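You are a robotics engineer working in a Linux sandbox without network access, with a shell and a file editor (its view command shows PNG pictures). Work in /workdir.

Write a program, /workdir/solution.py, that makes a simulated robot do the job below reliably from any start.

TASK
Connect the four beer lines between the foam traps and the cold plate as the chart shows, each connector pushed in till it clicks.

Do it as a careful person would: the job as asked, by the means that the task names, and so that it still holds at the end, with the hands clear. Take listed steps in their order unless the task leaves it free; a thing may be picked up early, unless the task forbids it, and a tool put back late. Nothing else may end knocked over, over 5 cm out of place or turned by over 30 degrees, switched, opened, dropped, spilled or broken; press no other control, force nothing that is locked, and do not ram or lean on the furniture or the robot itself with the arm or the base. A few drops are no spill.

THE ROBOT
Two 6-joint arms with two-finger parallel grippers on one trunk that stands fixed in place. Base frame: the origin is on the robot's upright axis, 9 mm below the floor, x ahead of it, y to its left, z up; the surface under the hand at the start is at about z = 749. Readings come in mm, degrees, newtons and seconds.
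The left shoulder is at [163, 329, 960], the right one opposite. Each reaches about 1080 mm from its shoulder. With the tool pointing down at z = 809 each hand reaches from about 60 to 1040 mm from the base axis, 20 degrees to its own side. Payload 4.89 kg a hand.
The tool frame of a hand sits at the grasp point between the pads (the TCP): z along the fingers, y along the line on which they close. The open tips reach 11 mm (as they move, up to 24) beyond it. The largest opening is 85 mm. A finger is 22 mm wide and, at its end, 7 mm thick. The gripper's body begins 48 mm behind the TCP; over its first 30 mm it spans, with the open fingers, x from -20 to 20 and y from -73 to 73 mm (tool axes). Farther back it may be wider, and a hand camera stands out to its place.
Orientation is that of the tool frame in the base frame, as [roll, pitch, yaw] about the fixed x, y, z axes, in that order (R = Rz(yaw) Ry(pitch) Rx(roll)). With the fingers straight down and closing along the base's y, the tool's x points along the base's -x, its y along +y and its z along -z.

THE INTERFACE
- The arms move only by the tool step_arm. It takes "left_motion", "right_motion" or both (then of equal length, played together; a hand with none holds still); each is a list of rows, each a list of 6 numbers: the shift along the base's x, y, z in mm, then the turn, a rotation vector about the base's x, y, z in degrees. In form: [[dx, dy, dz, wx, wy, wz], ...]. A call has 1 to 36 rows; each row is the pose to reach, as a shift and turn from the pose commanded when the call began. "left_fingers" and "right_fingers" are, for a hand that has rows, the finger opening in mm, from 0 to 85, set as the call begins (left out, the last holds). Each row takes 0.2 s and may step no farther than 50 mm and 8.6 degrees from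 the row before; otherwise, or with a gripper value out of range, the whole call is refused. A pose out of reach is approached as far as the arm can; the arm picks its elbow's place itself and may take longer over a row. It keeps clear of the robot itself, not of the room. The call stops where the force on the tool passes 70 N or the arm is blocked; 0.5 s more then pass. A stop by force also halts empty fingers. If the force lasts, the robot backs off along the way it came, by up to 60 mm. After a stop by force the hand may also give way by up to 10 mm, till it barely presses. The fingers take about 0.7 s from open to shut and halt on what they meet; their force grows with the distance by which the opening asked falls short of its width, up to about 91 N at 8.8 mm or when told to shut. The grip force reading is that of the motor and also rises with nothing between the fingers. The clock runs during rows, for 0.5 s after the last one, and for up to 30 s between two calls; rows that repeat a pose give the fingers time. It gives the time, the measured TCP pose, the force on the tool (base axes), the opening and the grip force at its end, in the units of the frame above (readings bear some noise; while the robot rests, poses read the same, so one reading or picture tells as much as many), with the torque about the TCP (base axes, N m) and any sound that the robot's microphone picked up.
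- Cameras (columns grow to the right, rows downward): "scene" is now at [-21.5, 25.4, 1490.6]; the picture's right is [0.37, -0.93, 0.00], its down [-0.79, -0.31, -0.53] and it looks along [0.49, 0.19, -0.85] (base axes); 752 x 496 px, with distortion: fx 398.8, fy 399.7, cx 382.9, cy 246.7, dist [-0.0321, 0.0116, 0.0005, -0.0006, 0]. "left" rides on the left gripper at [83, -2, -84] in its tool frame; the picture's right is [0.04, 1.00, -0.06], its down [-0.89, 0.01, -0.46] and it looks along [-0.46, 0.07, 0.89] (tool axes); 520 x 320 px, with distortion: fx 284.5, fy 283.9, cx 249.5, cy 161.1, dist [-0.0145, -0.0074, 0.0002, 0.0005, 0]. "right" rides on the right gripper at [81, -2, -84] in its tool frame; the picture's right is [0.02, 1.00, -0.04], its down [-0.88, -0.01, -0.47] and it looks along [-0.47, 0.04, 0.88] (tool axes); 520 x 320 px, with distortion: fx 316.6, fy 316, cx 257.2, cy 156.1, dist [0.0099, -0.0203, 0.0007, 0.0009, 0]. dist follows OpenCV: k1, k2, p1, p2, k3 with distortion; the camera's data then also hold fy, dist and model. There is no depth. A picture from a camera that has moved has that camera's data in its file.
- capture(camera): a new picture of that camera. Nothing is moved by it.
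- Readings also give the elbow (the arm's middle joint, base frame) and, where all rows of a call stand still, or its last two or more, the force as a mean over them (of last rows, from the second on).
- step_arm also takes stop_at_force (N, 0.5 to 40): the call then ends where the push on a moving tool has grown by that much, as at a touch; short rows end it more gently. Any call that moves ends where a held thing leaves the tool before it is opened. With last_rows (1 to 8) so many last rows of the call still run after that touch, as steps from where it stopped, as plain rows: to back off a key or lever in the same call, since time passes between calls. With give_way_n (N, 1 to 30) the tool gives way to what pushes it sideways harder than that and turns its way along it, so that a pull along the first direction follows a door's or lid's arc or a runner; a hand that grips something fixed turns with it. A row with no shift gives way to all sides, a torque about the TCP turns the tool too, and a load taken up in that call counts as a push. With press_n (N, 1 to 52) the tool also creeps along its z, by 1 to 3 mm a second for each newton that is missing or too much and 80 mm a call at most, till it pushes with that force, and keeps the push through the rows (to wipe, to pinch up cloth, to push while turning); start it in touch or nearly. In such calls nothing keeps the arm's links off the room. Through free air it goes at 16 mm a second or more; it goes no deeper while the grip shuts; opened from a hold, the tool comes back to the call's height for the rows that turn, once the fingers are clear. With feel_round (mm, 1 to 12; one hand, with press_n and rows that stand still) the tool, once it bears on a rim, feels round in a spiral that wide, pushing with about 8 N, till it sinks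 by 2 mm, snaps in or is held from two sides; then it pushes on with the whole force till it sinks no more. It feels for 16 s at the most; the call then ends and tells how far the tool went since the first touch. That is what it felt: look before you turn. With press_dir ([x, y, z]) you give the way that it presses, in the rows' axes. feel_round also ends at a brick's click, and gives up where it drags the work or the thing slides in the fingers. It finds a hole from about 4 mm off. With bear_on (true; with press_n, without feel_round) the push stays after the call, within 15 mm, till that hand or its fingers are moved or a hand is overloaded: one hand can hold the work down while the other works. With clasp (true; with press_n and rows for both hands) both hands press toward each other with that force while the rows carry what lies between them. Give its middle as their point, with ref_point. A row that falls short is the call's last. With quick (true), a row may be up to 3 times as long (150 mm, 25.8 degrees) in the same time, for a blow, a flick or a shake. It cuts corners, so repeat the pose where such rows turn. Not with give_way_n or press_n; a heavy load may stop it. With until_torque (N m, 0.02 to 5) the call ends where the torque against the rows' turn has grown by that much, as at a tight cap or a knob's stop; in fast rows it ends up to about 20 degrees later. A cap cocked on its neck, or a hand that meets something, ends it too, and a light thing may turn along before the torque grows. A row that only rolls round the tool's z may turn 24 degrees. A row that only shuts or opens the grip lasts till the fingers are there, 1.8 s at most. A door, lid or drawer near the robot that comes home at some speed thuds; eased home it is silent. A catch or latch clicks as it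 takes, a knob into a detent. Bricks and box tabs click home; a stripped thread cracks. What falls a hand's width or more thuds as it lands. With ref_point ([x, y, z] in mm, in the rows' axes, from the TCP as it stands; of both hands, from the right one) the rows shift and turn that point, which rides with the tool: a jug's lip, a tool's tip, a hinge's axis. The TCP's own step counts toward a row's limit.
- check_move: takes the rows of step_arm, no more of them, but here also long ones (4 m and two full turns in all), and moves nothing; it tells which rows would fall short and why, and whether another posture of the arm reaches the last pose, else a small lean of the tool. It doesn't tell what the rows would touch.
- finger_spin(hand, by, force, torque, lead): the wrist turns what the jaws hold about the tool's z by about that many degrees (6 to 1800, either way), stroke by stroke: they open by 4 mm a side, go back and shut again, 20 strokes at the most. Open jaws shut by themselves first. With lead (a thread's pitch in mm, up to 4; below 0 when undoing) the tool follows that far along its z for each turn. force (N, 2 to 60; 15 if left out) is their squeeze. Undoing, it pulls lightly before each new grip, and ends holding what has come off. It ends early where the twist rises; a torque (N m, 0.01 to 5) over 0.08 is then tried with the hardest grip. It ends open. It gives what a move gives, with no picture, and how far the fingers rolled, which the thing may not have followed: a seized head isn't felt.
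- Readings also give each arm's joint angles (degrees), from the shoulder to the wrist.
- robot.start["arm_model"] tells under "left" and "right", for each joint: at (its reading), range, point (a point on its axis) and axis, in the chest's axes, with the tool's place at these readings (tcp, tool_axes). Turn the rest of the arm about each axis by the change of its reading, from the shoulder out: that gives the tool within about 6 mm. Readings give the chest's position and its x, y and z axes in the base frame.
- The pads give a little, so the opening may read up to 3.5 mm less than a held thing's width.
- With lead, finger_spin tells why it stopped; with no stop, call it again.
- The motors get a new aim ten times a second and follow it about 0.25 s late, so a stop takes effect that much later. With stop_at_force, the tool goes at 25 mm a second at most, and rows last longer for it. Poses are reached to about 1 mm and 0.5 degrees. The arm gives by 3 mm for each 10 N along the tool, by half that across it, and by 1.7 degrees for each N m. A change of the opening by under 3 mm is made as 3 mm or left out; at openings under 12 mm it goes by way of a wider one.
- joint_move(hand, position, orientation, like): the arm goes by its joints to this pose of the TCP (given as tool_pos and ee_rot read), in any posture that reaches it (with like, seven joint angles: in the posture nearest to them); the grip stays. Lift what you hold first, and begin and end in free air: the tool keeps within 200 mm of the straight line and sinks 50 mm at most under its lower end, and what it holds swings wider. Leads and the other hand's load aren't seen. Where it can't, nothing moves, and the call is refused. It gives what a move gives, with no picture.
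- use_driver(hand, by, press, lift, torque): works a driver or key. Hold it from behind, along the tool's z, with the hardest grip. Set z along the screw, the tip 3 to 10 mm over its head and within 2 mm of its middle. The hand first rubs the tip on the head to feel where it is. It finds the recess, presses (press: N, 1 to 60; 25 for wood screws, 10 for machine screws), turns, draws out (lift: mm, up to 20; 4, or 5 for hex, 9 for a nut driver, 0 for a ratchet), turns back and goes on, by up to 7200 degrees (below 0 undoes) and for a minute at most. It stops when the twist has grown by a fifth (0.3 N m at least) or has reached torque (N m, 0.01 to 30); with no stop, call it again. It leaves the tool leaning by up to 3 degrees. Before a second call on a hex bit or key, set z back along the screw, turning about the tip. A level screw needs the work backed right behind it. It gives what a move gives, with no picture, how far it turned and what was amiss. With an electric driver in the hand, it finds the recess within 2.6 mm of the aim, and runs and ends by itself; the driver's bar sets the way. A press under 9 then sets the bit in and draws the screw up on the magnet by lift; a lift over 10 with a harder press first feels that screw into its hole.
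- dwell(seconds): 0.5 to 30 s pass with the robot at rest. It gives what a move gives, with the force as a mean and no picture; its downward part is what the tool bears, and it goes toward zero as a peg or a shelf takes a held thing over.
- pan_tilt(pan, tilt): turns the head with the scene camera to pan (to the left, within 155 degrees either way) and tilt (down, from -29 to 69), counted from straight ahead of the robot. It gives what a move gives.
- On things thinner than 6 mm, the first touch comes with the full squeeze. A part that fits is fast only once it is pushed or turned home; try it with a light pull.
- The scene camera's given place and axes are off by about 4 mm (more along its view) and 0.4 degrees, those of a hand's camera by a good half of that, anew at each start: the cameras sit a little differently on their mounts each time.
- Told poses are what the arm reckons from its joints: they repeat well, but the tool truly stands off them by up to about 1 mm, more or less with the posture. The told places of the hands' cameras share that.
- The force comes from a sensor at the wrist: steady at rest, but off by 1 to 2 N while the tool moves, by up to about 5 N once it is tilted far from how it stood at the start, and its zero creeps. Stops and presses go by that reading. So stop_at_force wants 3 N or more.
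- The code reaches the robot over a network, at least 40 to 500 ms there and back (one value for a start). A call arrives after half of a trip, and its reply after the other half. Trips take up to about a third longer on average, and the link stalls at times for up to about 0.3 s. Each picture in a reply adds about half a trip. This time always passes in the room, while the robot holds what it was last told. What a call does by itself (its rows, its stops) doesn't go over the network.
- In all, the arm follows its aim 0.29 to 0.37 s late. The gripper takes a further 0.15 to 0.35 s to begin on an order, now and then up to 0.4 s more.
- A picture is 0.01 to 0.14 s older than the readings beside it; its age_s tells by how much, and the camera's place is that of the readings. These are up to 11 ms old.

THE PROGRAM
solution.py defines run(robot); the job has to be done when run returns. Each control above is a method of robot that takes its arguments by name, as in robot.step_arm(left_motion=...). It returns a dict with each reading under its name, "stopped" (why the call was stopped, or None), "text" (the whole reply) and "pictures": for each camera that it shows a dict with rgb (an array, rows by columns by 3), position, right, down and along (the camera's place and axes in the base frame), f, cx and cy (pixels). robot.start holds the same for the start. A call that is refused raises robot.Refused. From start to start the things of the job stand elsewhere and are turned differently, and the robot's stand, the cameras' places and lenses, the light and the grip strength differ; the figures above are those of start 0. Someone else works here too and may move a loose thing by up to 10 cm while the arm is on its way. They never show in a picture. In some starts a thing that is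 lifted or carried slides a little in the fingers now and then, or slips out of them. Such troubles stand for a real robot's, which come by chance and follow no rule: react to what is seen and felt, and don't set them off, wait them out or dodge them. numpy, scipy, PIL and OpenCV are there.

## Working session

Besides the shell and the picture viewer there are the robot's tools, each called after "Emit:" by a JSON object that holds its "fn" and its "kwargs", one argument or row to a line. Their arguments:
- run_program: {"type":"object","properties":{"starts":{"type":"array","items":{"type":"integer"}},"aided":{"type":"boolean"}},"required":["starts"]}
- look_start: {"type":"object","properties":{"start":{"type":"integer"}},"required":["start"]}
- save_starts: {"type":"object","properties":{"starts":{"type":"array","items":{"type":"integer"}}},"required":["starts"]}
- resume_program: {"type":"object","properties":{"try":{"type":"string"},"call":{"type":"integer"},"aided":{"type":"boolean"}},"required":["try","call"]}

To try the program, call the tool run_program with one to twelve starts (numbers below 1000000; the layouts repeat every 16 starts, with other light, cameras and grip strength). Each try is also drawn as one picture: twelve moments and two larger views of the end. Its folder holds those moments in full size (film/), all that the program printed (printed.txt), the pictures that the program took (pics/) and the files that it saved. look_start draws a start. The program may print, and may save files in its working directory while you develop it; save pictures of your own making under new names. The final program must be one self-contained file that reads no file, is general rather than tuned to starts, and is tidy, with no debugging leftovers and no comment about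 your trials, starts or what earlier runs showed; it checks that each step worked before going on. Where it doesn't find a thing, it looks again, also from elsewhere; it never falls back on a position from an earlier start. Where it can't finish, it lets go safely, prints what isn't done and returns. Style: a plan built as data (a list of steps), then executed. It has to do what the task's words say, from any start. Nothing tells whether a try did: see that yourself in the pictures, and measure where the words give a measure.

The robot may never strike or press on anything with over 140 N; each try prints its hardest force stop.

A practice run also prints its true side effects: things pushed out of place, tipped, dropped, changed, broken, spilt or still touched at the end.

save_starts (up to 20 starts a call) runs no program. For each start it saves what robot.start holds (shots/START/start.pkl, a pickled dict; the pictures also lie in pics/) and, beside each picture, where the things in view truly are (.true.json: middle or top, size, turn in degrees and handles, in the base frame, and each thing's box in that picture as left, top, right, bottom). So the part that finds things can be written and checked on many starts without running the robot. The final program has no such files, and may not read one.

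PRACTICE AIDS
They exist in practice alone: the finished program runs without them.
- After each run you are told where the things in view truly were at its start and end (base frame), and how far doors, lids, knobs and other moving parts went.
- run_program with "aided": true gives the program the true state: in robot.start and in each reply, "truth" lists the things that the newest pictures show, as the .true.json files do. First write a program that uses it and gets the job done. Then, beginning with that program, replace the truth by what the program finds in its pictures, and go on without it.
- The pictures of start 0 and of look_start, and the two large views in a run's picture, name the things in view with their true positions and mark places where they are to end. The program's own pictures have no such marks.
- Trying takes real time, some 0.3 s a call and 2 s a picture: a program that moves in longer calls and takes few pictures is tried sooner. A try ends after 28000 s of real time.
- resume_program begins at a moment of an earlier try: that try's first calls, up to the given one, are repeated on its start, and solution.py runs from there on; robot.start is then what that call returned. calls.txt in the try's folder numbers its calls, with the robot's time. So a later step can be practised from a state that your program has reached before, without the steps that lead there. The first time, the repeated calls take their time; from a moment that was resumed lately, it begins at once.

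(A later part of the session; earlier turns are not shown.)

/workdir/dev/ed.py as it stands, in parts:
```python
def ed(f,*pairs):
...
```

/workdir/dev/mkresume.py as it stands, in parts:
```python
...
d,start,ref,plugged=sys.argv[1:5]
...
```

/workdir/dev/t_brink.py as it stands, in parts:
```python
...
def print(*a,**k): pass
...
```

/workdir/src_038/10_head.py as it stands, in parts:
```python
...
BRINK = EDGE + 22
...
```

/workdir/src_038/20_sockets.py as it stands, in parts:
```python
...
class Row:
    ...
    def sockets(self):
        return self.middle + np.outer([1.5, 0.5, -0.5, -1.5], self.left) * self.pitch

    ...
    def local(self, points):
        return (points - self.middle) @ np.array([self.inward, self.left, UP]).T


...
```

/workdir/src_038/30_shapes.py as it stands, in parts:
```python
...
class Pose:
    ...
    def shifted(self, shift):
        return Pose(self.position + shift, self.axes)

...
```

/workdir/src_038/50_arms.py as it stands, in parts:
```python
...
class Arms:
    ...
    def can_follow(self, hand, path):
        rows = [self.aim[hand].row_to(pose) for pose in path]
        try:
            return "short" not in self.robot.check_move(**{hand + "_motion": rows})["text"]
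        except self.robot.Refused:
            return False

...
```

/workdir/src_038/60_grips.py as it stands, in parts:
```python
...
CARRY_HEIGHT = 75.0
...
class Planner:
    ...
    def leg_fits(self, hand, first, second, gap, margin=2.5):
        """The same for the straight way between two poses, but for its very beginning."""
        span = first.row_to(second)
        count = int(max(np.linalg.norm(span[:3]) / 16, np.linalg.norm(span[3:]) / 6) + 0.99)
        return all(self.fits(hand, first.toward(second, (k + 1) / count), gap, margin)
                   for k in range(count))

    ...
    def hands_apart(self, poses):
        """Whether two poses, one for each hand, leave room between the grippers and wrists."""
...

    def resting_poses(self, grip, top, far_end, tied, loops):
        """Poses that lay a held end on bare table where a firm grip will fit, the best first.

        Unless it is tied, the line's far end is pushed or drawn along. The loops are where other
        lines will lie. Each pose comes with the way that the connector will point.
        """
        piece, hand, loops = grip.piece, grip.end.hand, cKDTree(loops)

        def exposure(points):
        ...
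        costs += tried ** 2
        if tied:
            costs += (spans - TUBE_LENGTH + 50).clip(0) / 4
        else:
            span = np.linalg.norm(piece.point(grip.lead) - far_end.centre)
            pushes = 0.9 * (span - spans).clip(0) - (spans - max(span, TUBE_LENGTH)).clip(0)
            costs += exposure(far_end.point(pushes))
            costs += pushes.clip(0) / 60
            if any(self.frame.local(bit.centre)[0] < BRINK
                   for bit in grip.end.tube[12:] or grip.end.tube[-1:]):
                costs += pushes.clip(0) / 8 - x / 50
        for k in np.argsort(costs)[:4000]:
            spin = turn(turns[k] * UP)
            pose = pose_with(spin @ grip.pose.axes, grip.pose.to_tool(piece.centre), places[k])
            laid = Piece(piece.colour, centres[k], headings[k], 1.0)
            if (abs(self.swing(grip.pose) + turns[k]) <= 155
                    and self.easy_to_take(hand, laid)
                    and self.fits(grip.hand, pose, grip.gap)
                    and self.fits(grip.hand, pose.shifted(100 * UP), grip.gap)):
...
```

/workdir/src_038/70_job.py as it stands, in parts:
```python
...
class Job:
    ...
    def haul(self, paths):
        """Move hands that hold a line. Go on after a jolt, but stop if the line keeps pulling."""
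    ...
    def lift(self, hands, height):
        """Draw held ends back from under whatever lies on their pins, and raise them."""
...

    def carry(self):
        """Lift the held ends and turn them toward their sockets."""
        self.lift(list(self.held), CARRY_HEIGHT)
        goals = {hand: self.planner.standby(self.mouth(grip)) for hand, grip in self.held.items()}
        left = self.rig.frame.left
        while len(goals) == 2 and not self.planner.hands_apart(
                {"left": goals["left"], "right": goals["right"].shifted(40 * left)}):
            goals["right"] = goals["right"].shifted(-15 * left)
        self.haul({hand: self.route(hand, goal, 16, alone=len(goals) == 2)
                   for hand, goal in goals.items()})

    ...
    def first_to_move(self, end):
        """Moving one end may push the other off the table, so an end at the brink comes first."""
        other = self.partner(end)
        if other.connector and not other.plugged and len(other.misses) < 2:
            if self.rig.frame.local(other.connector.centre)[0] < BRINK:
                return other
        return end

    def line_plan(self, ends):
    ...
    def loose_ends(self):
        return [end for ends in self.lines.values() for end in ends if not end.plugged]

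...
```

View /workdir/dev/s.png

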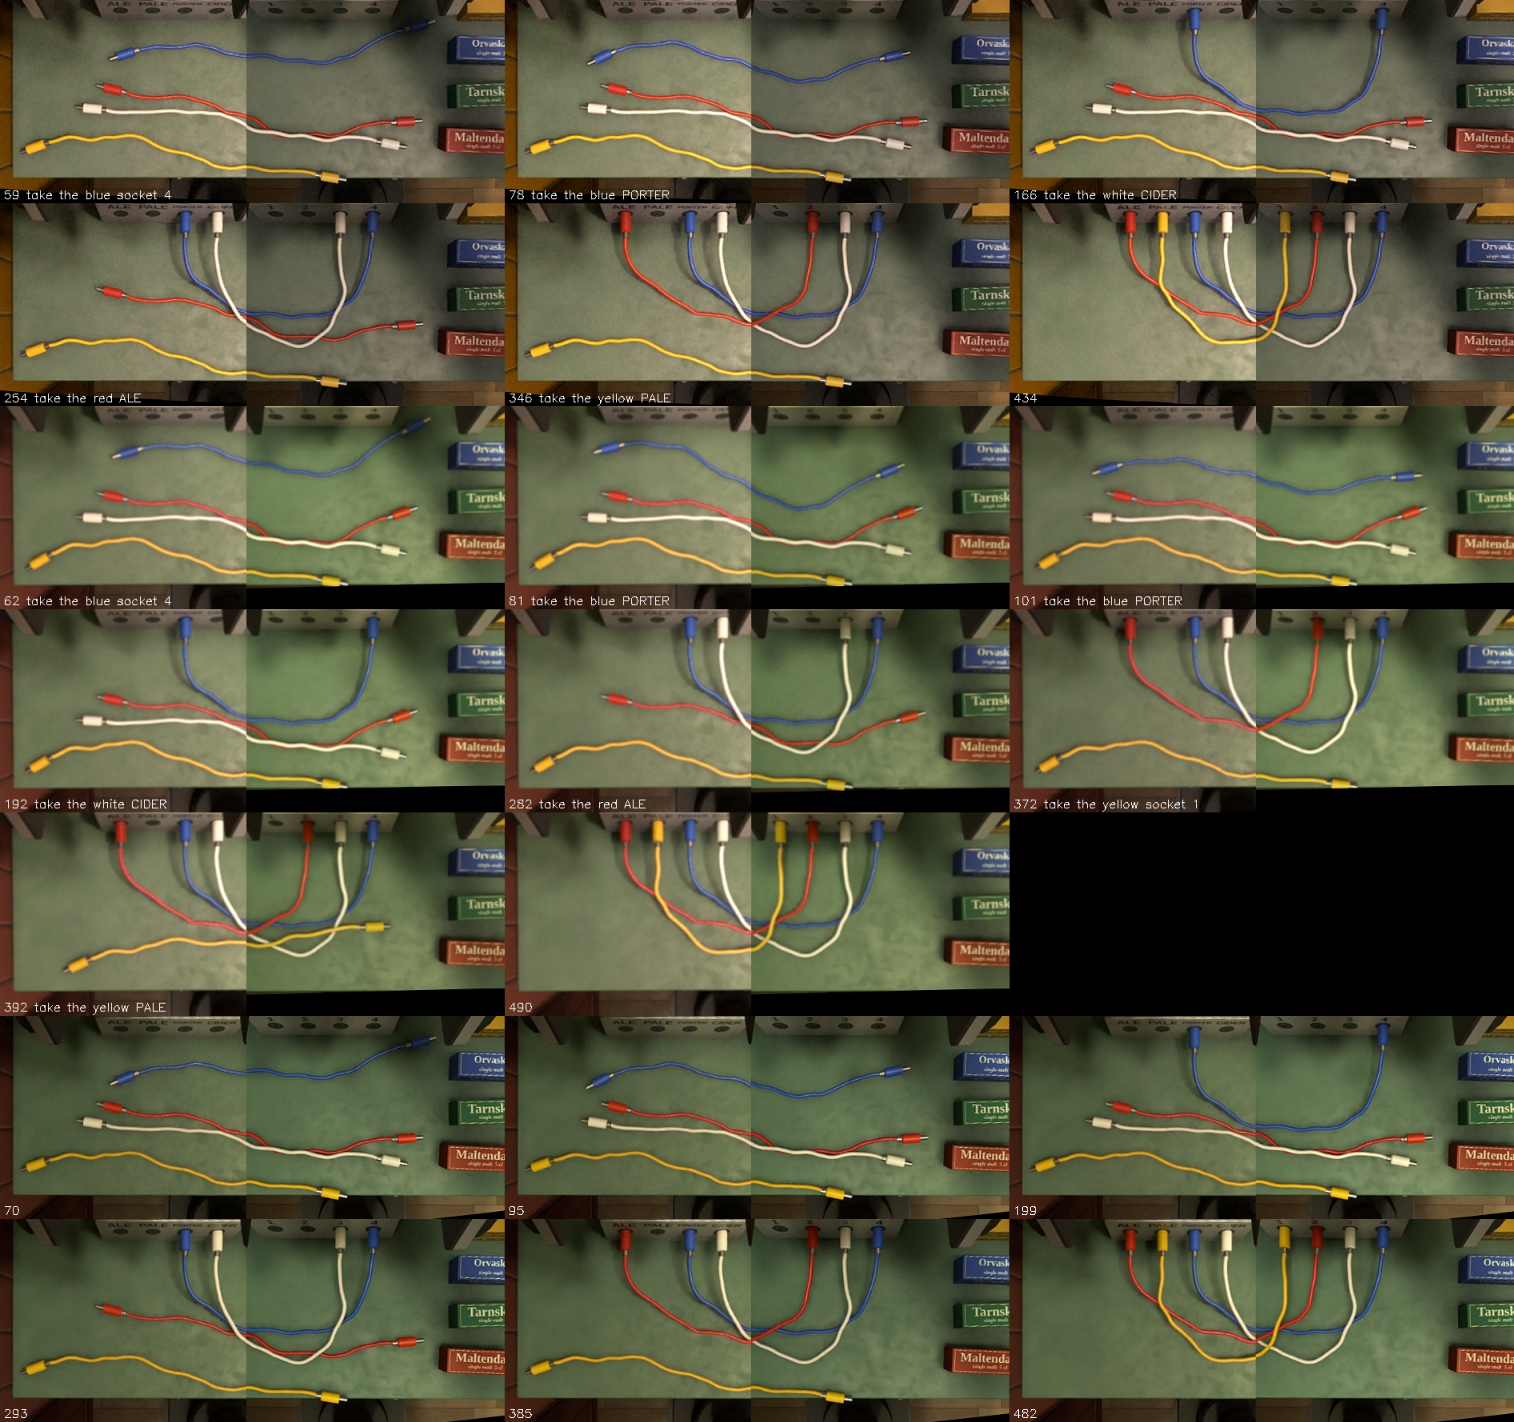

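```bash
cd /workdir && cp solution.py /tmp/final_038.py && cat > solution.py <<'E'
def run(robot):
    print(robot.start["text"][-700:])
    for c in ("scene","right","left"):
        robot.capture(camera=c)
E
cat dev/mkresume.py; cat src/50_arms.py | sed -n 1,400p | grep -n "def \|^class " 
```

```text
# mkresume.py RUN START REFRUN "blue,yellow:left" [extra.py] : dev solution that resumes with injected calibration
from lib import *
import subprocess
d,start,ref,plugged=sys.argv[1:5]
cache=f'/tmp/calib_{os.path.basename(d)}.pkl'
S=shot(int(start))
if os.path.exists(d+'/info.pkl'):
    I=pickle.load(open(d+'/info.pkl','rb')); rows,corr=I['rows'],I['corr']
elif os.path.exists(cache): rows,corr=pickle.load(open(cache,'rb'))
else:
    _,I,rig=load_run(ref); rows={}; corr={}
    for h in HANDS:
        sg=[]; row=rig.rows[h]
        for f in sorted(glob.glob(f'{d}/pics/0[0-5][0-9]_{h}.png'))[1:7]:
            p=json.load(open(f[:-3]+'json')); p['rgb']=cv2.imread(f)[:,:,::-1]; v=View(p)
            sg+=[(v,k,px) for k,px in enumerate(socket_pixel(v,row,s) for s in row.sockets) if px is not None]
        row,corr[h],e=fit_row(sg,row); rows[h]=(row.middle,row.heading,row.pitch); print(h,len(sg),e,row.middle)
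    pickle.dump((rows,corr),open(cache,'wb'))
eye={h:pose_of(S,h).to_tool(S['pictures'][h]['position']).tolist() for h in HANDS}
subprocess.run('./build.sh',shell=True)
rows={h:(np.array(r[0]).tolist(),float(r[1]),float(r[2])) for h,r in rows.items()}; corr={h:np.array(c).tolist() for h,c in corr.items()}
open('solution.py','a').write(f'''
_run2 = run
def run(robot):
    s = robot.start
    s['arm_model'] = {json.loads(json.dumps(S['arm_model'],default=lambda a:a.tolist()))!r}
    s.setdefault('chest position', {list(S['chest position'])!r})
    if 'left_tool_pos' not in s: s.update(robot.dwell(seconds=0.5))
    s['pictures'] = {{h: dict(position=[0, 0, 0]) for h in HANDS}}
    _run2(robot)
def _find(self):
    self.arms.eye = {{h: np.array(e) for h, e in {eye!r}.items()}}
    self.arms.correction.update({{h: np.array(c) for h, c in {corr!r}.items()}})
    self.use_rig(*[Row(np.array(r[0]), r[1], r[2]) for r in {rows!r}.values()])
    self.lines = {{c: [End(c, h, k) for h, k in zip(HANDS, ks)] for c, ks in dict(red=(0, 1), yellow=(1, 0), blue=(2, 3), white=(3, 2)).items()}}
    for end in self.loose_ends():
        if {{end.colour, end.colour + ':' + end.hand}} & set({plugged.split(',')!r}):
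            end.plugged = True; self.rig.add_plug(end.hand, end.socket)
Job.find_rig = _find; Job.measure_row = lambda self, hand: None; Job.learn_chart = lambda self: None
'''+(open(sys.argv[5]).read() if len(sys.argv)>5 else ''))
6:class Linkage:
9:    def __init__(self, model, chest):
24:    def bearing(self, pose):
31:    def wrist(self, pose):
39:    def reaches(self, pose):
48:def nearest_on(path, pose):
58:class Arms:
61:    def __init__(self, robot):
70:    def pose(self, hand):
74:    def force(self, hand):
77:    def torque(self, hand):
80:    def gap(self, hand):
83:    def lag(self, hand):
86:    def heard(self, sound):
89:    def look(self, camera):
93:    def viewpoint(self, hand, target, axes, distance, angle=17.0):
98:    def can_follow(self, hand, path):
105:    def rows(self, paths, step):
119:    def still_ahead(self, rows):
126:    def move(self, paths, fingers=None, step=40.0, **options):
136:    def play(self, rows, options):
155:    def go(self, hand, *path, fingers=None, **options):
158:    def set_fingers(self, hand, gap):
161:    def settle(self, hand, goal, within):
```

Emit:
{"fn": "resume_program", "kwargs": {
  "try": "039_start118",
  "call": 181
}}

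```text
start 118: the program ran to its end; ended at 257 s after 3 calls; force stops 0; side effects: white line a is still touched; white line b is still touched; picture: runs/040_start118/film.png
truly, at the start (base frame, mm): 
truly, at the end (base frame, mm): 
-0.04]
left_finger_gap: 15.2
left_grasp_force: 26.9
left_joint angles: [-21.2, -7.4, 0.0, 151.6, 149.5, 99.6, 61.3]
left_elbow: [11.1, 394.0, 1381.1]
right_tool_pos: [345.5, -11.2, 835.4]
right_ee_rot: [179.9, 11.1, 84.0]
right_ft_force: [0.9, 0.3, -0.1]
right_wrist_torque: [-0.07, 0.14, -0.04]
right_finger_gap: 15.2
right_grasp_force: 26.3
right_joint angles: [43.1, 19.6, 0.0, 114.5, 125.7, 97.3, 139.6]
right_elbow: [159.1, -317.1, 1360.2]
left joints allow a turn about the tool's z of: [230.0, -110.0]
right joints allow a turn about the tool's z of: [30.0, -310.0]
chest position: [-0.2, 0.1, 960.2]
chest axes: [[1.0, 0.0, 0.0], [0.0, 1.0, 0.0], [0.0, 0.0, 1.0]]
head pan, tilt: [21.3, 58.2]
```

Emit:
{"fn": "resume_program", "kwargs": {
  "try": "039_start118",
  "call": 184
}}

```text
start 118: the program ran to its end; ended at 266 s after 3 calls; force stops 0; side effects: yellow line a on the floor; yellow line b on the floor; white line a is still touched; white line b is still touched; picture: runs/041_start118/film.png
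truly, at the start (base frame, mm): 
truly, at the end (base frame, mm): 
_gap: 15.2
left_grasp_force: 26.9
left_joint angles: [2.4, 7.2, 0.0, 139.2, 157.2, 91.3, 7.4]
left_elbow: [113.1, 411.0, 1382.1]
right_tool_pos: [486.2, 62.2, 837.2]
right_ee_rot: [179.9, 11.0, -175.0]
right_ft_force: [-0.5, 1.2, -0.1]
right_wrist_torque: [-0.17, -0.07, -0.04]
right_finger_gap: 15.2
right_grasp_force: 26.3
right_joint angles: [38.8, 29.9, 0.0, 103.5, 142.7, 96.0, 33.3]
right_elbow: [221.1, -282.1, 1328.2]
left joints allow a turn about the tool's z of: [180.0, -160.0]
right joints allow a turn about the tool's z of: [140.0, -200.0]
chest position: [-0.2, 0.1, 960.2]
chest axes: [[1.0, 0.0, 0.0], [0.0, 1.0, 0.0], [0.0, 0.0, 1.0]]
head pan, tilt: [21.3, 58.2]
heard: thud, thud
```

```bash
cd /workdir && ls runs | tail -2; python3 - <<'E'
import cv2,numpy as np,glob
rows=[]
for d in sorted(glob.glob('runs/04[01]_start118')):
    fs=sorted(glob.glob(d+'/pics/*.png'))[-3:]; print(fs)
    ims=[cv2.imread(f) for f in fs]
    rows.append(np.hstack([cv2.resize(i,(int(i.shape[1]*400/i.shape[0]),400)) for i in ims]))
cv2.imwrite('dev/s.png',np.vstack(rows))
E
```

```text
040_start118
041_start118
['runs/040_start118/pics/214_scene.png', 'runs/040_start118/pics/215_right.png', 'runs/040_start118/pics/216_left.png']
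['runs/041_start118/pics/219_scene.png', 'runs/041_start118/pics/220_right.png', 'runs/041_start118/pics/221_left.png']
```

View /workdir/dev/s.png

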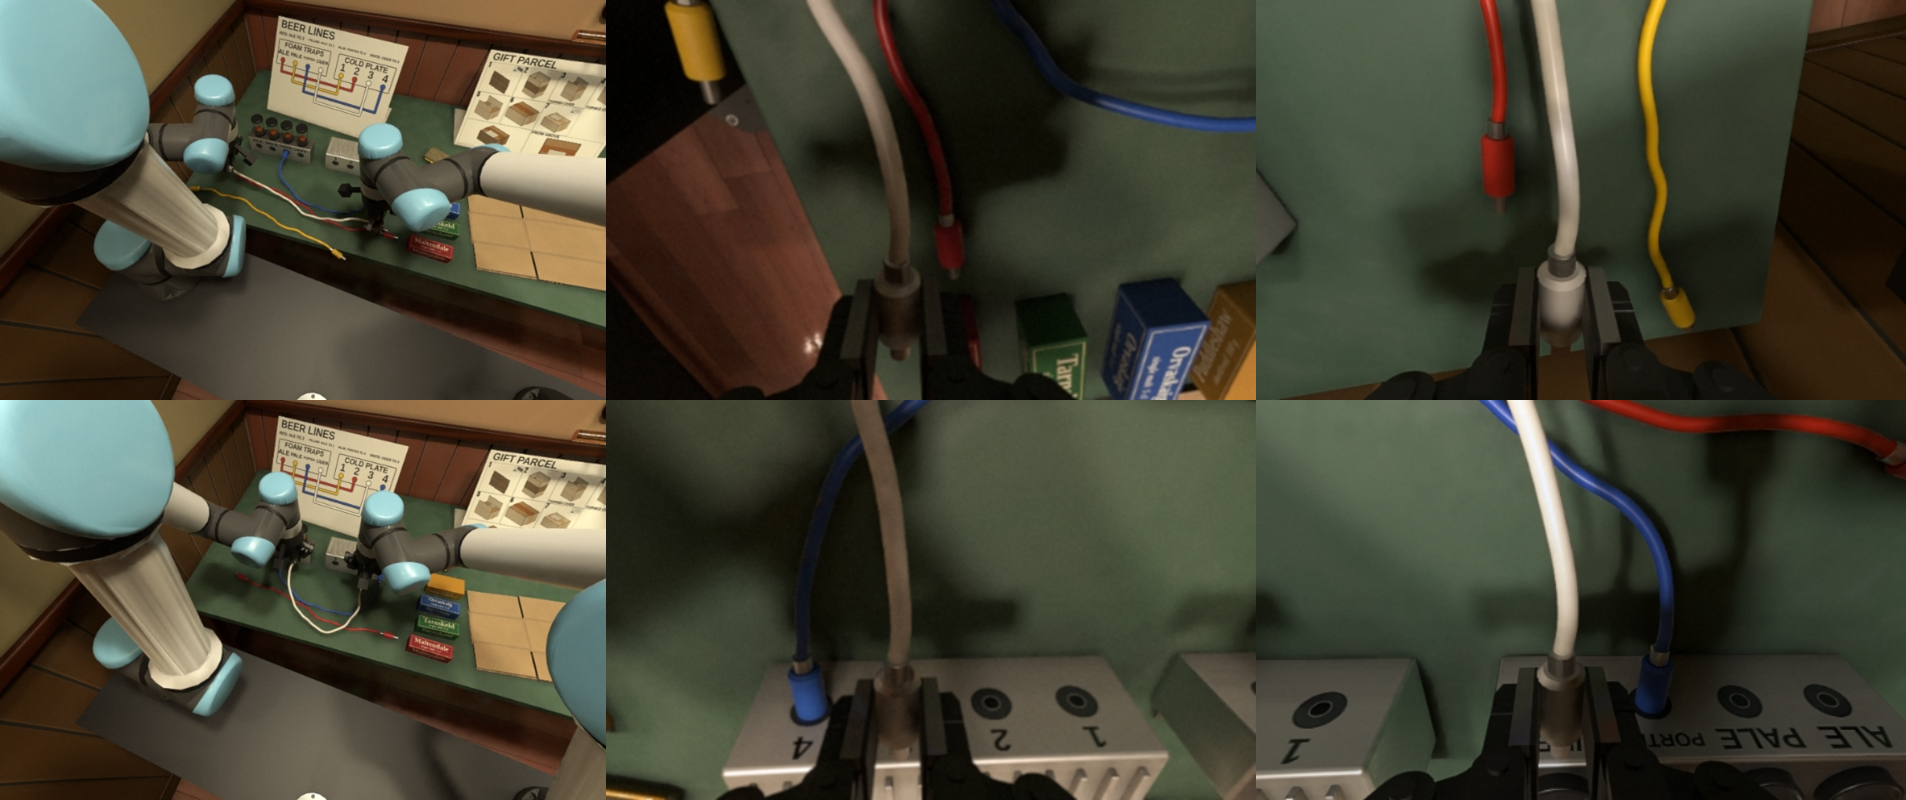

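```bash
cd /workdir && grep -h "" runs/041_start118/pics/221_left.json | tr -d ' \n' | cut -c1-400; echo; cat > solution.py <<'E'
def run(robot):
    s=robot.start
    print([s[k] for k in ("left_tool_pos","left_ee_rot","right_tool_pos","right_ee_rot")])
E
sed -n 58,175p src/50_arms.py
```

```text
{"position":[376.7,261.4,902.3],"right":[-0.1211,0.9912,0.0547],"down":[0.8337,0.0717,0.5475],"along":[0.5387,0.1119,-0.835],"f":296.0,"cx":255.2,"cy":159.2,"fy":296.4,"dist":[0.015,0.0059,0.0004,0.0004,0],"model":"radial","age_s":0.035}

class Arms:
    """Moves the hands through poses and keeps the newest readings and sounds."""

    def __init__(self, robot):
        self.robot, self.reading, self.sounds = robot, robot.start, []
        self.aim = {hand: self.pose(hand) for hand in HANDS}
        self.correction = {camera: np.zeros(6) for camera in HANDS + ("scene",)}
        chest = np.array(robot.start["chest position"])
        self.linkage = {hand: Linkage(robot.start["arm_model"][hand], chest) for hand in HANDS}
        self.eye = {hand: self.pose(hand).to_tool(robot.start["pictures"][hand]["position"])
                    for hand in HANDS}

    def pose(self, hand):
        axes = Rotation.from_euler("xyz", self.reading[hand + "_ee_rot"], degrees=True)
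        return Pose(np.array(self.reading[hand + "_tool_pos"], float), axes.as_matrix())

    def force(self, hand):
        return np.array(self.reading[hand + "_ft_force"], float)

    def torque(self, hand):
        return np.array(self.reading[hand + "_wrist_torque"], float)

    def gap(self, hand):
        return float(self.reading[hand + "_finger_gap"])

    def lag(self, hand):
        return np.linalg.norm(self.pose(hand).position - self.aim[hand].position)

    def heard(self, sound):
        return any(sound in noise for noise in self.sounds)

    def look(self, camera):
        picture = self.robot.capture(camera=camera)["pictures"][camera]
        return View(picture, self.correction[camera])

    def viewpoint(self, hand, target, axes, distance, angle=17.0):
        """The pose whose camera sees the target this far off, at this angle to the tool's z."""
        sight = np.array([-np.sin(np.radians(angle)), 0.0, np.cos(np.radians(angle))])
        return pose_with(axes, self.eye[hand] + distance * sight, target)

    def can_follow(self, hand, path):
        rows = [self.aim[hand].row_to(pose) for pose in path]
        try:
            return "short" not in self.robot.check_move(**{hand + "_motion": rows})["text"]
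        except self.robot.Refused:
            return False

    def rows(self, paths, step):
        """The hands' paths, cut into equally many short steps."""
        rows = {hand: [] for hand in paths}
        last = {hand: self.aim[hand] for hand in paths}
        for leg in zip(*paths.values()):
            goals = dict(zip(paths, leg))
            spans = np.array([last[hand].row_to(goal) for hand, goal in goals.items()])
            count = int(max(np.linalg.norm(spans[:, :3], axis=1).max() / step,
                            np.linalg.norm(spans[:, 3:], axis=1).max() / 7.0, 1.0) + 0.99)
            for hand, goal in goals.items():
                rows[hand] += [last[hand].toward(goal, (i + 1) / count) for i in range(count)]
            last = goals
        return rows

    def still_ahead(self, rows):
        """What is left of the rows of a move that was stopped."""
        away = sum(np.linalg.norm([self.aim[hand].row_to(pose) for pose in poses], axis=1)
                   for hand, poses in rows.items())
        first = min(away.argmin() + 1, len(away) - 1)
        return {hand: poses[first:] for hand, poses in rows.items()}

    def move(self, paths, fingers=None, step=40.0, **options):
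        """Take the hands through their poses, in step. Gives why they stopped, or None."""
        rows = self.rows(paths, step)
        options.update({hand + "_fingers": float(gap) for hand, gap in (fingers or {}).items()})
        for first in range(0, len(next(iter(rows.values()))), 24):
            stopped = self.play({hand: rows[hand][first:first + 24] for hand in rows}, options)
            if stopped:
                return stopped
        return None

    def play(self, rows, options):
        motions = {hand + "_motion": [self.aim[hand].row_to(pose) for pose in poses]
                   for hand, poses in rows.items()}
        try:
            self.reading = self.robot.step_arm(**motions, **options)
        except self.robot.Refused as refusal:
            raise Trouble(f"the move was refused ({refusal})") from None
        if self.reading.get("heard"):
            self.sounds.append(str(self.reading["heard"]))
        stopped = self.reading["stopped"]
        for hand, poses in rows.items():
            if not stopped:
                self.aim[hand] = poses[-1]
            elif "row's line" in stopped:
                self.aim[hand] = nearest_on([self.aim[hand]] + poses, self.pose(hand))
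            else:
                self.aim[hand] = self.pose(hand)
        return stopped

    def go(self, hand, *path, fingers=None, **options):
        return self.move({hand: path}, None if fingers is None else {hand: fingers}, **options)

    def set_fingers(self, hand, gap):
        self.go(hand, self.aim[hand], fingers=gap)

    def settle(self, hand, goal, within):
        """In free air, take out what is left between the measured pose and the goal."""
        for _ in range(3):
            error = np.array(self.pose(hand).row_to(goal))
            if np.linalg.norm(error[:3]) < within and np.linalg.norm(error[3:]) < 1.5 * within:
                break
            aim = self.aim[hand]
            self.go(hand, Pose(aim.position + 0.8 * error[:3], turn(0.6 * error[3:]) @ aim.axes))
        self.aim[hand] = self.pose(hand)
```

Emit:
{"fn": "resume_program", "kwargs": {
  "try": "039_start118",
  "call": 184
}}

```text
start 118: the program ran to its end; ended at 265 s after 0 calls; force stops 0; side effects: yellow line a on the floor; yellow line b on the floor; white line a is still touched; white line b is still touched; picture: runs/042_start118/film.png
truly, at the start (base frame, mm): 
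truly, at the end (base frame, mm): 
[[468.1, 274.5, 836.0], [-179.9, 10.9, -174.9], [486.2, 62.2, 837.2], [179.9, 11.0, -175.0]]
```

```bash
cd /workdir && ls runs | tail -3 && ls -la /tmp/final_038.py && diff -rq src src_038; cat > solution.py <<'E'
import numpy as np
from scipy.spatial.transform import Rotation as R
def run(robot):
    s=robot.start
    goal={'left':([468.1,274.5,836.0],[-179.9,10.9,-174.9]),'right':([486.2,62.2,837.2],[179.9,11.0,-175.0])}
    d={h:np.r_[np.array(goal[h][0])-s[h+'_tool_pos'],(R.from_euler('xyz',goal[h][1],degrees=True)*R.from_euler('xyz',s[h+'_ee_rot'],degrees=True).inv()).as_rotvec(degrees=True)] for h in goal}
    print(d)
    for k in range(8):
        r=robot.step_arm(**{h+'_motion':[(d[h]/16).tolist(),(d[h]/8).tolist()] for h in d},stop_at_force=16)
        print(k,r.get('heard'))
        robot.capture(camera='scene')
E
```

```text
040_start118
041_start118
042_start118
-rw-r--r-- 1 agent agent 93647 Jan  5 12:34 /tmp/final_038.py
```

Emit:
{"fn": "resume_program", "kwargs": {
  "try": "039_start118",
  "call": 181
}}

```text
start 118: the program ran to its end; ended at 274 s after 16 calls; force stops 0; side effects: yellow line a on the floor; yellow line b on the floor; white line a is still touched; white line b is still touched; picture: runs/043_start118/film.png
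truly, at the start (base frame, mm): 
truly, at the end (base frame, mm): 
{'left': array([ 9.78000000e+01, -1.65700000e+02,  6.00000000e-01, -7.51873614e-02,
        7.77229426e-02, -7.78999789e+01]), 'right': array([1.40700000e+02, 7.34000000e+01, 1.80000000e+00, 8.14713159e-02,
       8.00616392e-02, 1.00999971e+02])}
0 None
1 None
2 None
3 thud
4 None
5 None
6 None
7 None
```

```bash
cd /workdir && cat > dev/t_stage.py <<'E'
import cv2,numpy as np,glob
d=sorted(glob.glob('runs/*'))[-1]
fs=sorted(glob.glob(d+'/pics/*scene.png'))[-8:]; print(d,len(fs))
ims=[cv2.resize(cv2.imread(f)[150:370,200:540],None,fx=1.4,fy=1.4) for f in fs]
cv2.imwrite('dev/s.png',np.vstack([np.hstack(ims[:4]),np.hstack(ims[4:])]))
E
python3 dev/t_stage.py
```

```text
runs/043_start118 8
```

View /workdir/dev/s.png

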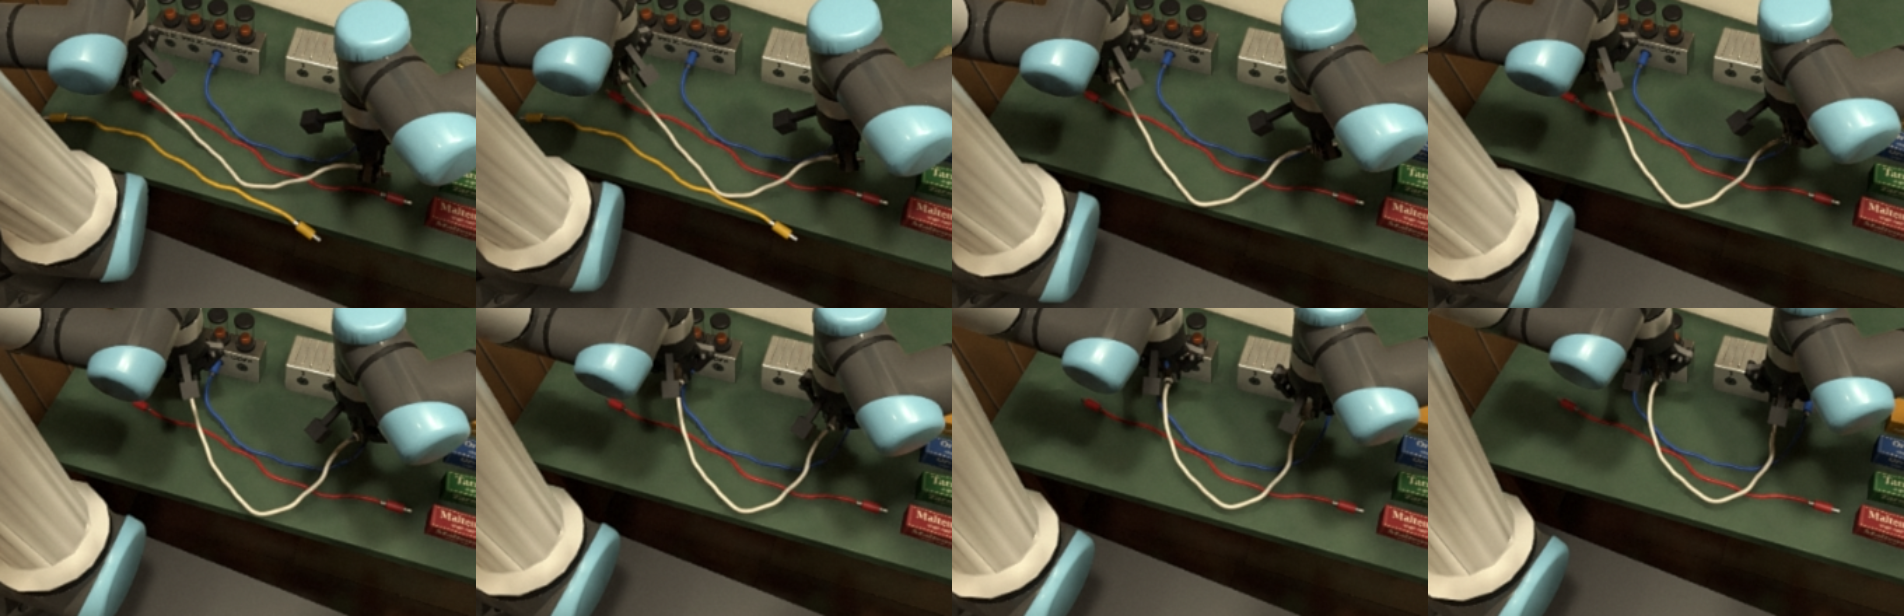

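```bash
cd /workdir && cat > solution.py <<'E'
import numpy as np
from scipy.spatial.transform import Rotation as R
def run(robot):
    s=robot.start
    goal={'left':([468.1,274.5,836.0],[-179.9,10.9,-174.9]),'right':([486.2,62.2,837.2],[179.9,11.0,-175.0])}
    d={h:np.r_[np.array(goal[h][0])-s[h+'_tool_pos'],(R.from_euler('xyz',goal[h][1],degrees=True)*R.from_euler('xyz',s[h+'_ee_rot'],degrees=True).inv()).as_rotvec(degrees=True)] for h in goal}
    u=np.array([np.cos(np.radians(5)),np.sin(np.radians(5)),0,0,0,0])
    a={h:u*(d[h]@u-35) for h in d}
    robot.step_arm(**{h+'_motion':[(a[h]*k/5).tolist() for k in range(1,6)] for h in d},stop_at_force=16)
    robot.capture(camera='scene')
    d={h:d[h]-a[h] for h in d}
    for k in range(7):
        r=robot.step_arm(**{h+'_motion':[(d[h]/14).tolist(),(d[h]/7).tolist()] for h in d},stop_at_force=16)
        print(k,r.get('heard'),r['stopped'])
        robot.capture(camera='scene')
E
```

```text
(no output)
```

Emit:
{"fn": "resume_program", "kwargs": {
  "try": "039_start118",
  "call": 181
}}

```text
start 118: the program ran to its end; ended at 277 s after 16 calls; force stops 0; side effects: white line a is still touched; white line b is still touched; picture: runs/044_start118/film.png
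truly, at the start (base frame, mm): 
truly, at the end (base frame, mm): 
0 None None
1 None None
2 None None
3 None None
4 None None
5 None None
6 None None
```

```bash
cd /workdir && python3 dev/t_stage.py; cp /tmp/final_038.py solution.py
```

```text
runs/044_start118 8
```

View /workdir/dev/s.png

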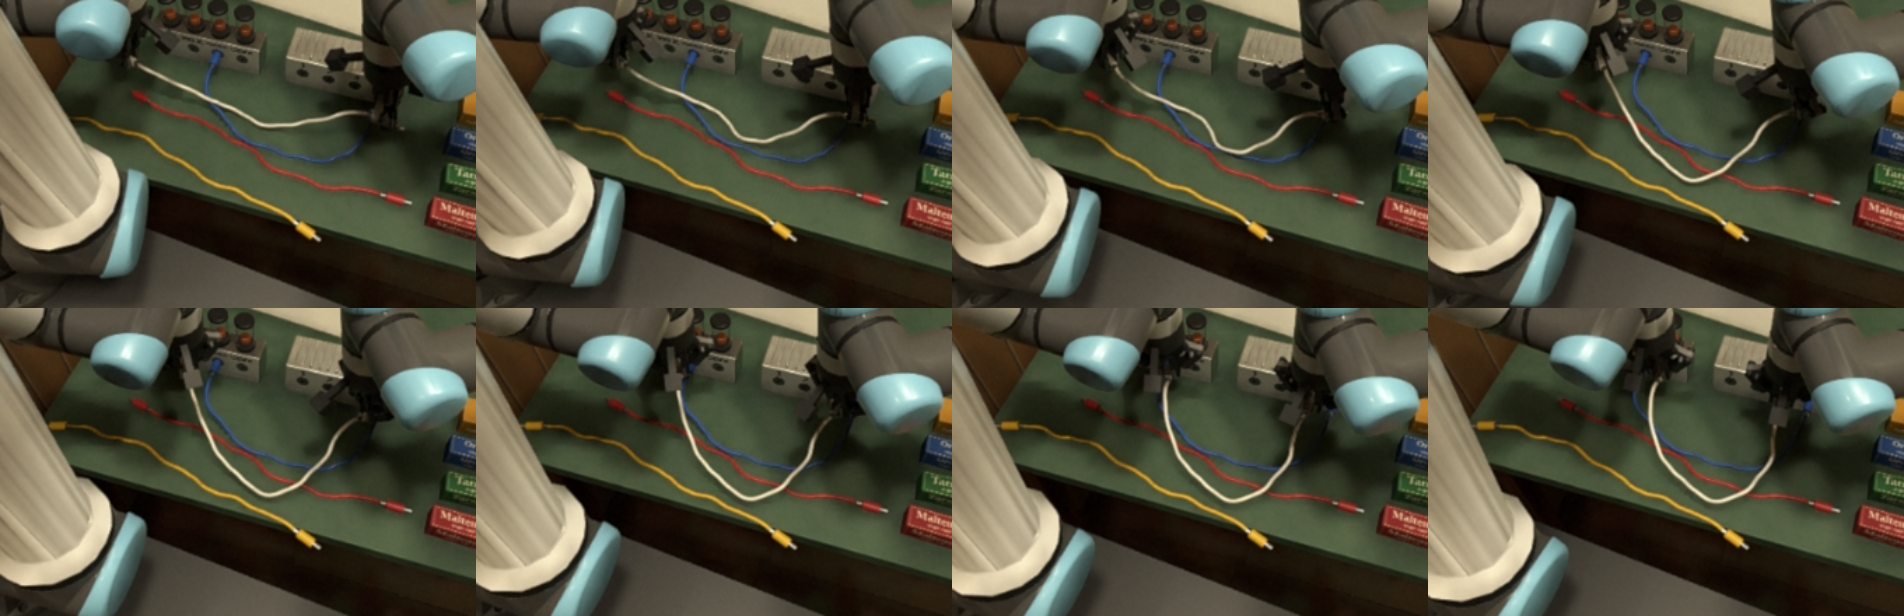

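```bash
cd /workdir && diff -rq src src_038; PYTHONPATH=dev:$PYTHONPATH python3 - <<'E'
from ed import ed
ed('src/70_job.py',
('''    def carry(self):
        """Lift the held ends and turn them toward their sockets."""
        self.lift(list(self.held), CARRY_HEIGHT)
''','''    def draw_inward(self):
        """Bring the held ends nearer the blocks, so that their loop will not sweep the brink."""
        frame, aim = self.rig.frame, self.arms.aim
        for inward in (-80, -105, -130):
            shifts = {hand: inward - frame.local(aim[hand].position)[0] for hand in self.held}
            goals = {hand: aim[hand].shifted(max(shift, 0) * frame.inward)
                     for hand, shift in shifts.items()}
            if (max(shifts.values()) > 10 and self.planner.hands_apart({**aim, **goals})
                    and all(self.planner.leg_fits(hand, aim[hand], goal, 16, 10.0)
                            and self.arms.can_follow(hand, [goal])
                            for hand, goal in goals.items())):
                print('  inward', inward, shifts)  #DBG
                self.haul({hand: [goal] for hand, goal in goals.items()})
                return

    def carry(self):
        """Lift the held ends and turn them toward their sockets."""
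        self.lift(list(self.held), CARRY_HEIGHT)
        carried = {grip.end.colour for grip in self.held.values()}
        if any(self.planner.at_brink([end.connector, *end.tube])
               for end in self.loose_ends() if end.colour not in carried):
            self.draw_inward()
'''),
('''        if other.connector and not other.plugged and len(other.misses) < 2:
            if self.rig.frame.local(other.connector.centre)[0] < BRINK:
                return other
        return end
''','''        if not other.plugged and len(other.misses) < 2 and self.planner.at_brink([other.connector]):
            return other
        return end
'''))
ed('src/60_grips.py',
('''            if any(self.frame.local(bit.centre)[0] < BRINK
                   for bit in grip.end.tube[12:] or grip.end.tube[-1:]):
''','''            if self.at_brink(grip.end.tube[12:] or grip.end.tube[-1:]):
'''),
('''    def resting_poses(self,''','''    def at_brink(self, pieces):
        """Whether any of these pieces, as far as they were seen, lies at the table's front edge."""
        return any(self.frame.local(piece.centre)[0] < BRINK for piece in pieces if piece)

    def resting_poses(self,'''))
E
./build.sh; python3 -m py_compile solution.py && diff -r src src_038 | grep -c '^[<>]'
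```

```text
2030 solution.py
31
```

Emit:
{"fn": "run_program", "kwargs": {
  "starts": [118,38,54,74,93,63,75,60]
}}

```text
start 118: the program ran to its end; ended at 97 s after 81 calls; force stops 0; side effects: none; picture: runs/045_start118/film.png
truly, at the start (base frame, mm): 
truly, at the end (base frame, mm):

start 38: the program ran to its end; ended at 625 s after 483 calls; force stops 0; side effects: none; picture: runs/045_start38/film.png
truly, at the start (base frame, mm): 
truly, at the end (base frame, mm):

start 54: the program ran to its end; ended at 751 s after 514 calls; force stops 0; side effects: none; picture: runs/045_start54/film.png
truly, at the start (base frame, mm): 
truly, at the end (base frame, mm):

start 74: the program ran to its end; ended at 987 s after 668 calls; force stops 0; side effects: none; picture: runs/045_start74/film.png
truly, at the start (base frame, mm): red beer line middle [457.0, 233.0, 739.0]; red connector middle [475.0, 473.0, 743.0], turned 4.0 degrees; red connector middle [420.0, -7.0, 743.0], turned -5.0 degrees; yellow beer line middle [299.0, 236.0, 720.0]; yellow connector middle [349.0, 467.0, 745.0], turned -37.0 degrees; yellow connector middle [312.0, -1.0, 743.0], turned -167.0 degrees; blue beer line middle [480.0, 249.0, 743.0]; blue connector middle [520.0, 489.0, 743.0], turned 21.0 degrees; blue connector middle [437.0, 8.0, 743.0], turned -21.0 degrees; white beer line middle [504.0, 203.0, 741.0]; white connector middle [460.0, 440.0, 744.0], turned 52.0 degrees; white connector middle [494.0, -42.0, 743.0], turned 172.0 degrees; shortbread box middle [555.0, -148.0, 755.0], turned -116.0 degrees; whisky box middle [463.0, -179.0, 753.0], turned -98.0 degrees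; whisky box middle [397.0, -134.0, 753.0], turned -88.0 degrees; tweed purse middle [688.0, -170.0, 747.0]
truly, at the end (base frame, mm): red beer line middle [455.0, 248.0, 754.0]; red connector middle [575.0, 401.0, 775.0], turned 162.0 degrees; red connector middle [538.0, 94.0, 776.0], turned 125.0 degrees; yellow beer line middle [436.0, 249.0, 756.0]; yellow connector middle [569.0, 352.0, 775.0], turned -101.0 degrees; yellow connector middle [544.0, 143.0, 775.0], turned -98.0 degrees; blue beer line middle [448.0, 166.0, 757.0]; blue connector middle [563.0, 302.0, 775.0], turned 86.0 degrees; blue connector middle [527.0, -5.0, 775.0], turned 82.0 degrees; white beer line middle [458.0, 162.0, 769.0]; white connector middle [557.0, 253.0, 775.0], turned -99.0 degrees; white connector middle [532.0, 44.0, 775.0], turned -91.0 degrees; whisky box middle [397.0, -134.0, 753.0], turned -88.0 degrees; shortbread box middle [555.0, -148.0, 755.0], turned -116.0 degrees; whisky box middle [463.0, -179.0, 753.0], turned -98.0 degrees; whisky box middle [318.0, -220.0, 753.0], turned -60.0 degrees

start 93: the program ran to its end; ended at 1180 s after 657 calls; force stops 0; side effects: none; picture: runs/045_start93/film.png
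truly, at the start (base frame, mm): red beer line middle [772.0, 125.0, 740.0]; red connector middle [865.0, 351.0, 739.0], turned 134.0 degrees; red connector middle [685.0, -104.0, 739.0], turned 148.0 degrees; yellow beer line middle [659.0, 103.0, 735.0]; yellow connector middle [745.0, 331.0, 739.0], turned 161.0 degrees; yellow connector middle [552.0, -118.0, 739.0], turned -31.0 degrees; blue beer line middle [790.0, 46.0, 735.0]; blue connector middle [918.0, 249.0, 739.0], turned 157.0 degrees; blue connector middle [640.0, -147.0, 739.0], turned -35.0 degrees; white beer line middle [721.0, 33.0, 736.0]; white connector middle [849.0, 243.0, 739.0], turned 140.0 degrees; white connector middle [604.0, -184.0, 739.0], turned -28.0 degrees; whisky box middle [537.0, -259.0, 749.0], turned -119.0 degrees; whisky box middle [597.0, -295.0, 749.0], turned -122.0 degrees; whisky box middle [477.0, -223.0, 749.0], turned -121.0 degrees; shortbread box middle [665.0, -336.0, 748.0], turned -119.0 degrees
truly, at the end (base frame, mm): red beer line middle [774.0, 115.0, 766.0]; red connector middle [937.0, 189.0, 771.0], turned 59.0 degrees; red connector middle [777.0, -77.0, 771.0], turned 60.0 degrees; yellow beer line middle [752.0, 76.0, 748.0]; yellow connector middle [911.0, 146.0, 770.0], turned 117.0 degrees; yellow connector middle [802.0, -34.0, 770.0], turned -76.0 degrees; blue beer line middle [718.0, 19.0, 747.0]; blue connector middle [885.0, 103.0, 771.0], turned -117.0 degrees; blue connector middle [725.0, -162.0, 770.0], turned -117.0 degrees; white beer line middle [699.0, 28.0, 752.0]; white connector middle [859.0, 61.0, 771.0], turned -120.0 degrees; white connector middle [750.0, -119.0, 771.0], turned -120.0 degrees; whisky box middle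 [537.0, -259.0, 749.0], turned -119.0 degrees; whisky box middle [597.0, -295.0, 749.0], turned -122.0 degrees; whisky box middle [477.0, -223.0, 749.0], turned -121.0 degrees; shortbread box middle [665.0, -336.0, 748.0], turned -119.0 degrees

start 63: the program ran to its end; ended at 1014 s after 686 calls; force stops 1, the hardest at 70 N; side effects: none; picture: runs/045_start63/film.png
truly, at the start (base frame, mm): red beer line middle [360.0, 209.0, 745.0]; red connector middle [428.0, 444.0, 749.0], turned 156.0 degrees; red connector middle [336.0, -34.0, 749.0], turned -178.0 degrees; yellow beer line middle [318.0, 225.0, 745.0]; yellow connector middle [325.0, 470.0, 749.0], turned -173.0 degrees; yellow connector middle [319.0, -19.0, 749.0], turned -3.0 degrees; blue beer line middle [487.0, 176.0, 747.0]; blue connector middle [491.0, 420.0, 749.0], turned 0.0 degrees; blue connector middle [493.0, -68.0, 749.0], turned -177.0 degrees; white beer line middle [466.0, 281.0, 750.0]; white connector middle [444.0, 527.0, 749.0], turned 6.0 degrees; white connector middle [501.0, 38.0, 749.0], turned -172.0 degrees; line chart middle [782.0, 172.0, 868.0], turned -73.0 degrees; tweed purse middle [668.0, -141.0, 753.0]; shortbread box middle [563.0, -200.0, 758.0], turned -88.0 degrees; whisky box middle [495.0, -221.0, 758.0], turned -87.0 degrees
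truly, at the end (base frame, mm): red beer line middle [421.0, 227.0, 767.0]; red connector middle [525.0, 386.0, 779.0], turned -131.0 degrees; red connector middle [527.0, 79.0, 779.0], turned -55.0 degrees; yellow beer line middle [405.0, 221.0, 760.0]; yellow connector middle [525.0, 339.0, 779.0], turned 99.0 degrees; yellow connector middle [526.0, 126.0, 779.0], turned -45.0 degrees; blue beer line middle [424.0, 130.0, 760.0]; blue connector middle [525.0, 292.0, 779.0], turned -90.0 degrees; blue connector middle [528.0, -16.0, 779.0], turned -86.0 degrees; white beer line middle [407.0, 137.0, 766.0]; white connector middle [525.0, 244.0, 779.0], turned -90.0 degrees; white connector middle [527.0, 32.0, 779.0], turned -90.0 degrees; whisky box middle [357.0, -174.0, 758.0], turned -93.0 degrees; whisky box middle [418.0, -213.0, 758.0], turned -90.0 degrees; whisky box middle [495.0, -221.0, 758.0], turned -87.0 degrees; shortbread box middle [563.0, -200.0, 758.0], turned -88.0 degrees

start 75: the program ran to its end; ended at 642 s after 445 calls; force stops 0; side effects: none; picture: runs/045_start75/film.png
truly, at the start (base frame, mm): red beer line middle [410.0, 327.0, 754.0]; red connector middle [384.0, 568.0, 758.0], turned -169.0 degrees; red connector middle [402.0, 82.0, 758.0], turned 176.0 degrees; yellow beer line middle [330.0, 355.0, 754.0]; yellow connector middle [288.0, 590.0, 758.0], turned 12.0 degrees; yellow connector middle [291.0, 117.0, 758.0], turned 158.0 degrees; blue beer line middle [459.0, 280.0, 754.0]; blue connector middle [431.0, 524.0, 758.0], turned -172.0 degrees; blue connector middle [495.0, 38.0, 758.0], turned -145.0 degrees; white beer line middle [377.0, 290.0, 754.0]; white connector middle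 [332.0, 526.0, 758.0], turned -125.0 degrees; white connector middle [370.0, 46.0, 758.0], turned 174.0 degrees; whisky box middle [432.0, -118.0, 767.0], turned -83.0 degrees; whisky box middle [510.0, -133.0, 767.0], turned -82.0 degrees; shortbread box middle [603.0, -93.0, 767.0], turned -44.0 degrees; whisky box middle [368.0, -155.0, 767.0], turned -80.0 degrees
truly, at the end (base frame, mm): red beer line middle [401.0, 303.0, 769.0]; red connector middle [486.0, 478.0, 788.0], turned 150.0 degrees; red connector middle [517.0, 171.0, 789.0], turned -49.0 degrees; yellow beer line middle [382.0, 301.0, 771.0]; yellow connector middle [491.0, 430.0, 788.0], turned 100.0 degrees; yellow connector middle [512.0, 219.0, 789.0], turned 74.0 degrees; blue beer line middle [409.0, 210.0, 771.0]; blue connector middle [495.0, 381.0, 789.0], turned 147.0 degrees; blue connector middle [527.0, 75.0, 789.0], turned -80.0 degrees; white beer line middle [393.0, 206.0, 770.0]; white connector middle [500.0, 333.0, 789.0], turned 105.0 degrees; white connector middle [522.0, 123.0, 788.0], turned 36.0 degrees; whisky box middle [432.0, -118.0, 767.0], turned -83.0 degrees; whisky box middle [510.0, -133.0, 767.0], turned -82.0 degrees; shortbread box middle [603.0, -93.0, 767.0], turned -44.0 degrees; whisky box middle [368.0, -155.0, 767.0], turned -80.0 degrees
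truly, parts that move: brown carton left bottom flap turns from 90 (shut) to 0 (open) degrees: 0 at the start, 0 to 0 on the way, 0 at the end; brown carton front bottom flap turns from 90 (shut) to 0 (open) degrees: 0 at the start, 0 to 0 on the way, 0 at the end; brown carton left wall turns from 90 (shut) to 0 (open) degrees: 2 at the start, 2 to 2 on the way, 2 at the end

start 60: the program ran to its end; ended at 641 s after 466 calls; force stops 0; side effects: none; picture: runs/045_start60/film.png
truly, at the start (base frame, mm): red beer line middle [499.0, 132.0, 734.0]; red connector middle [529.0, 374.0, 738.0], turned 167.0 degrees; red connector middle [520.0, -108.0, 738.0], turned -176.0 degrees; yellow beer line middle [386.0, 165.0, 734.0]; yellow connector middle [310.0, 390.0, 738.0], turned 28.0 degrees; yellow connector middle [400.0, -78.0, 738.0], turned -179.0 degrees; blue beer line middle [453.0, 163.0, 734.0]; blue connector middle [482.0, 405.0, 738.0], turned 174.0 degrees; blue connector middle [441.0, -78.0, 738.0], turned 176.0 degrees; white beer line middle [444.0, 216.0, 736.0]; white connector middle [410.0, 457.0, 738.0], turned 13.0 degrees; white connector middle [467.0, -28.0, 738.0], turned -174.0 degrees; whisky box middle [496.0, -216.0, 749.0], turned -89.0 degrees; shortbread box middle [592.0, -226.0, 750.0], turned -101.0 degrees; whisky box middle [431.0, -194.0, 749.0], turned -88.0 degrees; tweed purse middle [738.0, -189.0, 743.0]
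truly, at the end (base frame, mm): red beer line middle [442.0, 221.0, 754.0]; red connector middle [537.0, 394.0, 769.0], turned 99.0 degrees; red connector middle [542.0, 86.0, 769.0], turned 90.0 degrees; yellow beer line middle [419.0, 228.0, 757.0]; yellow connector middle [538.0, 346.0, 769.0], turned -117.0 degrees; yellow connector middle [541.0, 134.0, 769.0], turned 46.0 degrees; blue beer line middle [438.0, 143.0, 748.0]; blue connector middle [539.0, 298.0, 769.0], turned 136.0 degrees; blue connector middle [543.0, -9.0, 769.0], turned -31.0 degrees; white beer line middle [427.0, 166.0, 752.0]; white connector middle [539.0, 251.0, 769.0], turned -91.0 degrees; white connector middle [543.0, 38.0, 769.0], turned -87.0 degrees; whisky box middle [431.0, -194.0, 749.0], turned -88.0 degrees; whisky box middle [361.0, -195.0, 749.0], turned -90.0 degrees; whisky box middle [496.0, -216.0, 749.0], turned -89.0 degrees; shortbread box middle [592.0, -226.0, 750.0], turned -101.0 degrees
truly, parts that move: brown carton left bottom flap turns from 90 (shut) to 0 (open) degrees: 0 at the start, 0 to 0 on the way, 0 at the end
```

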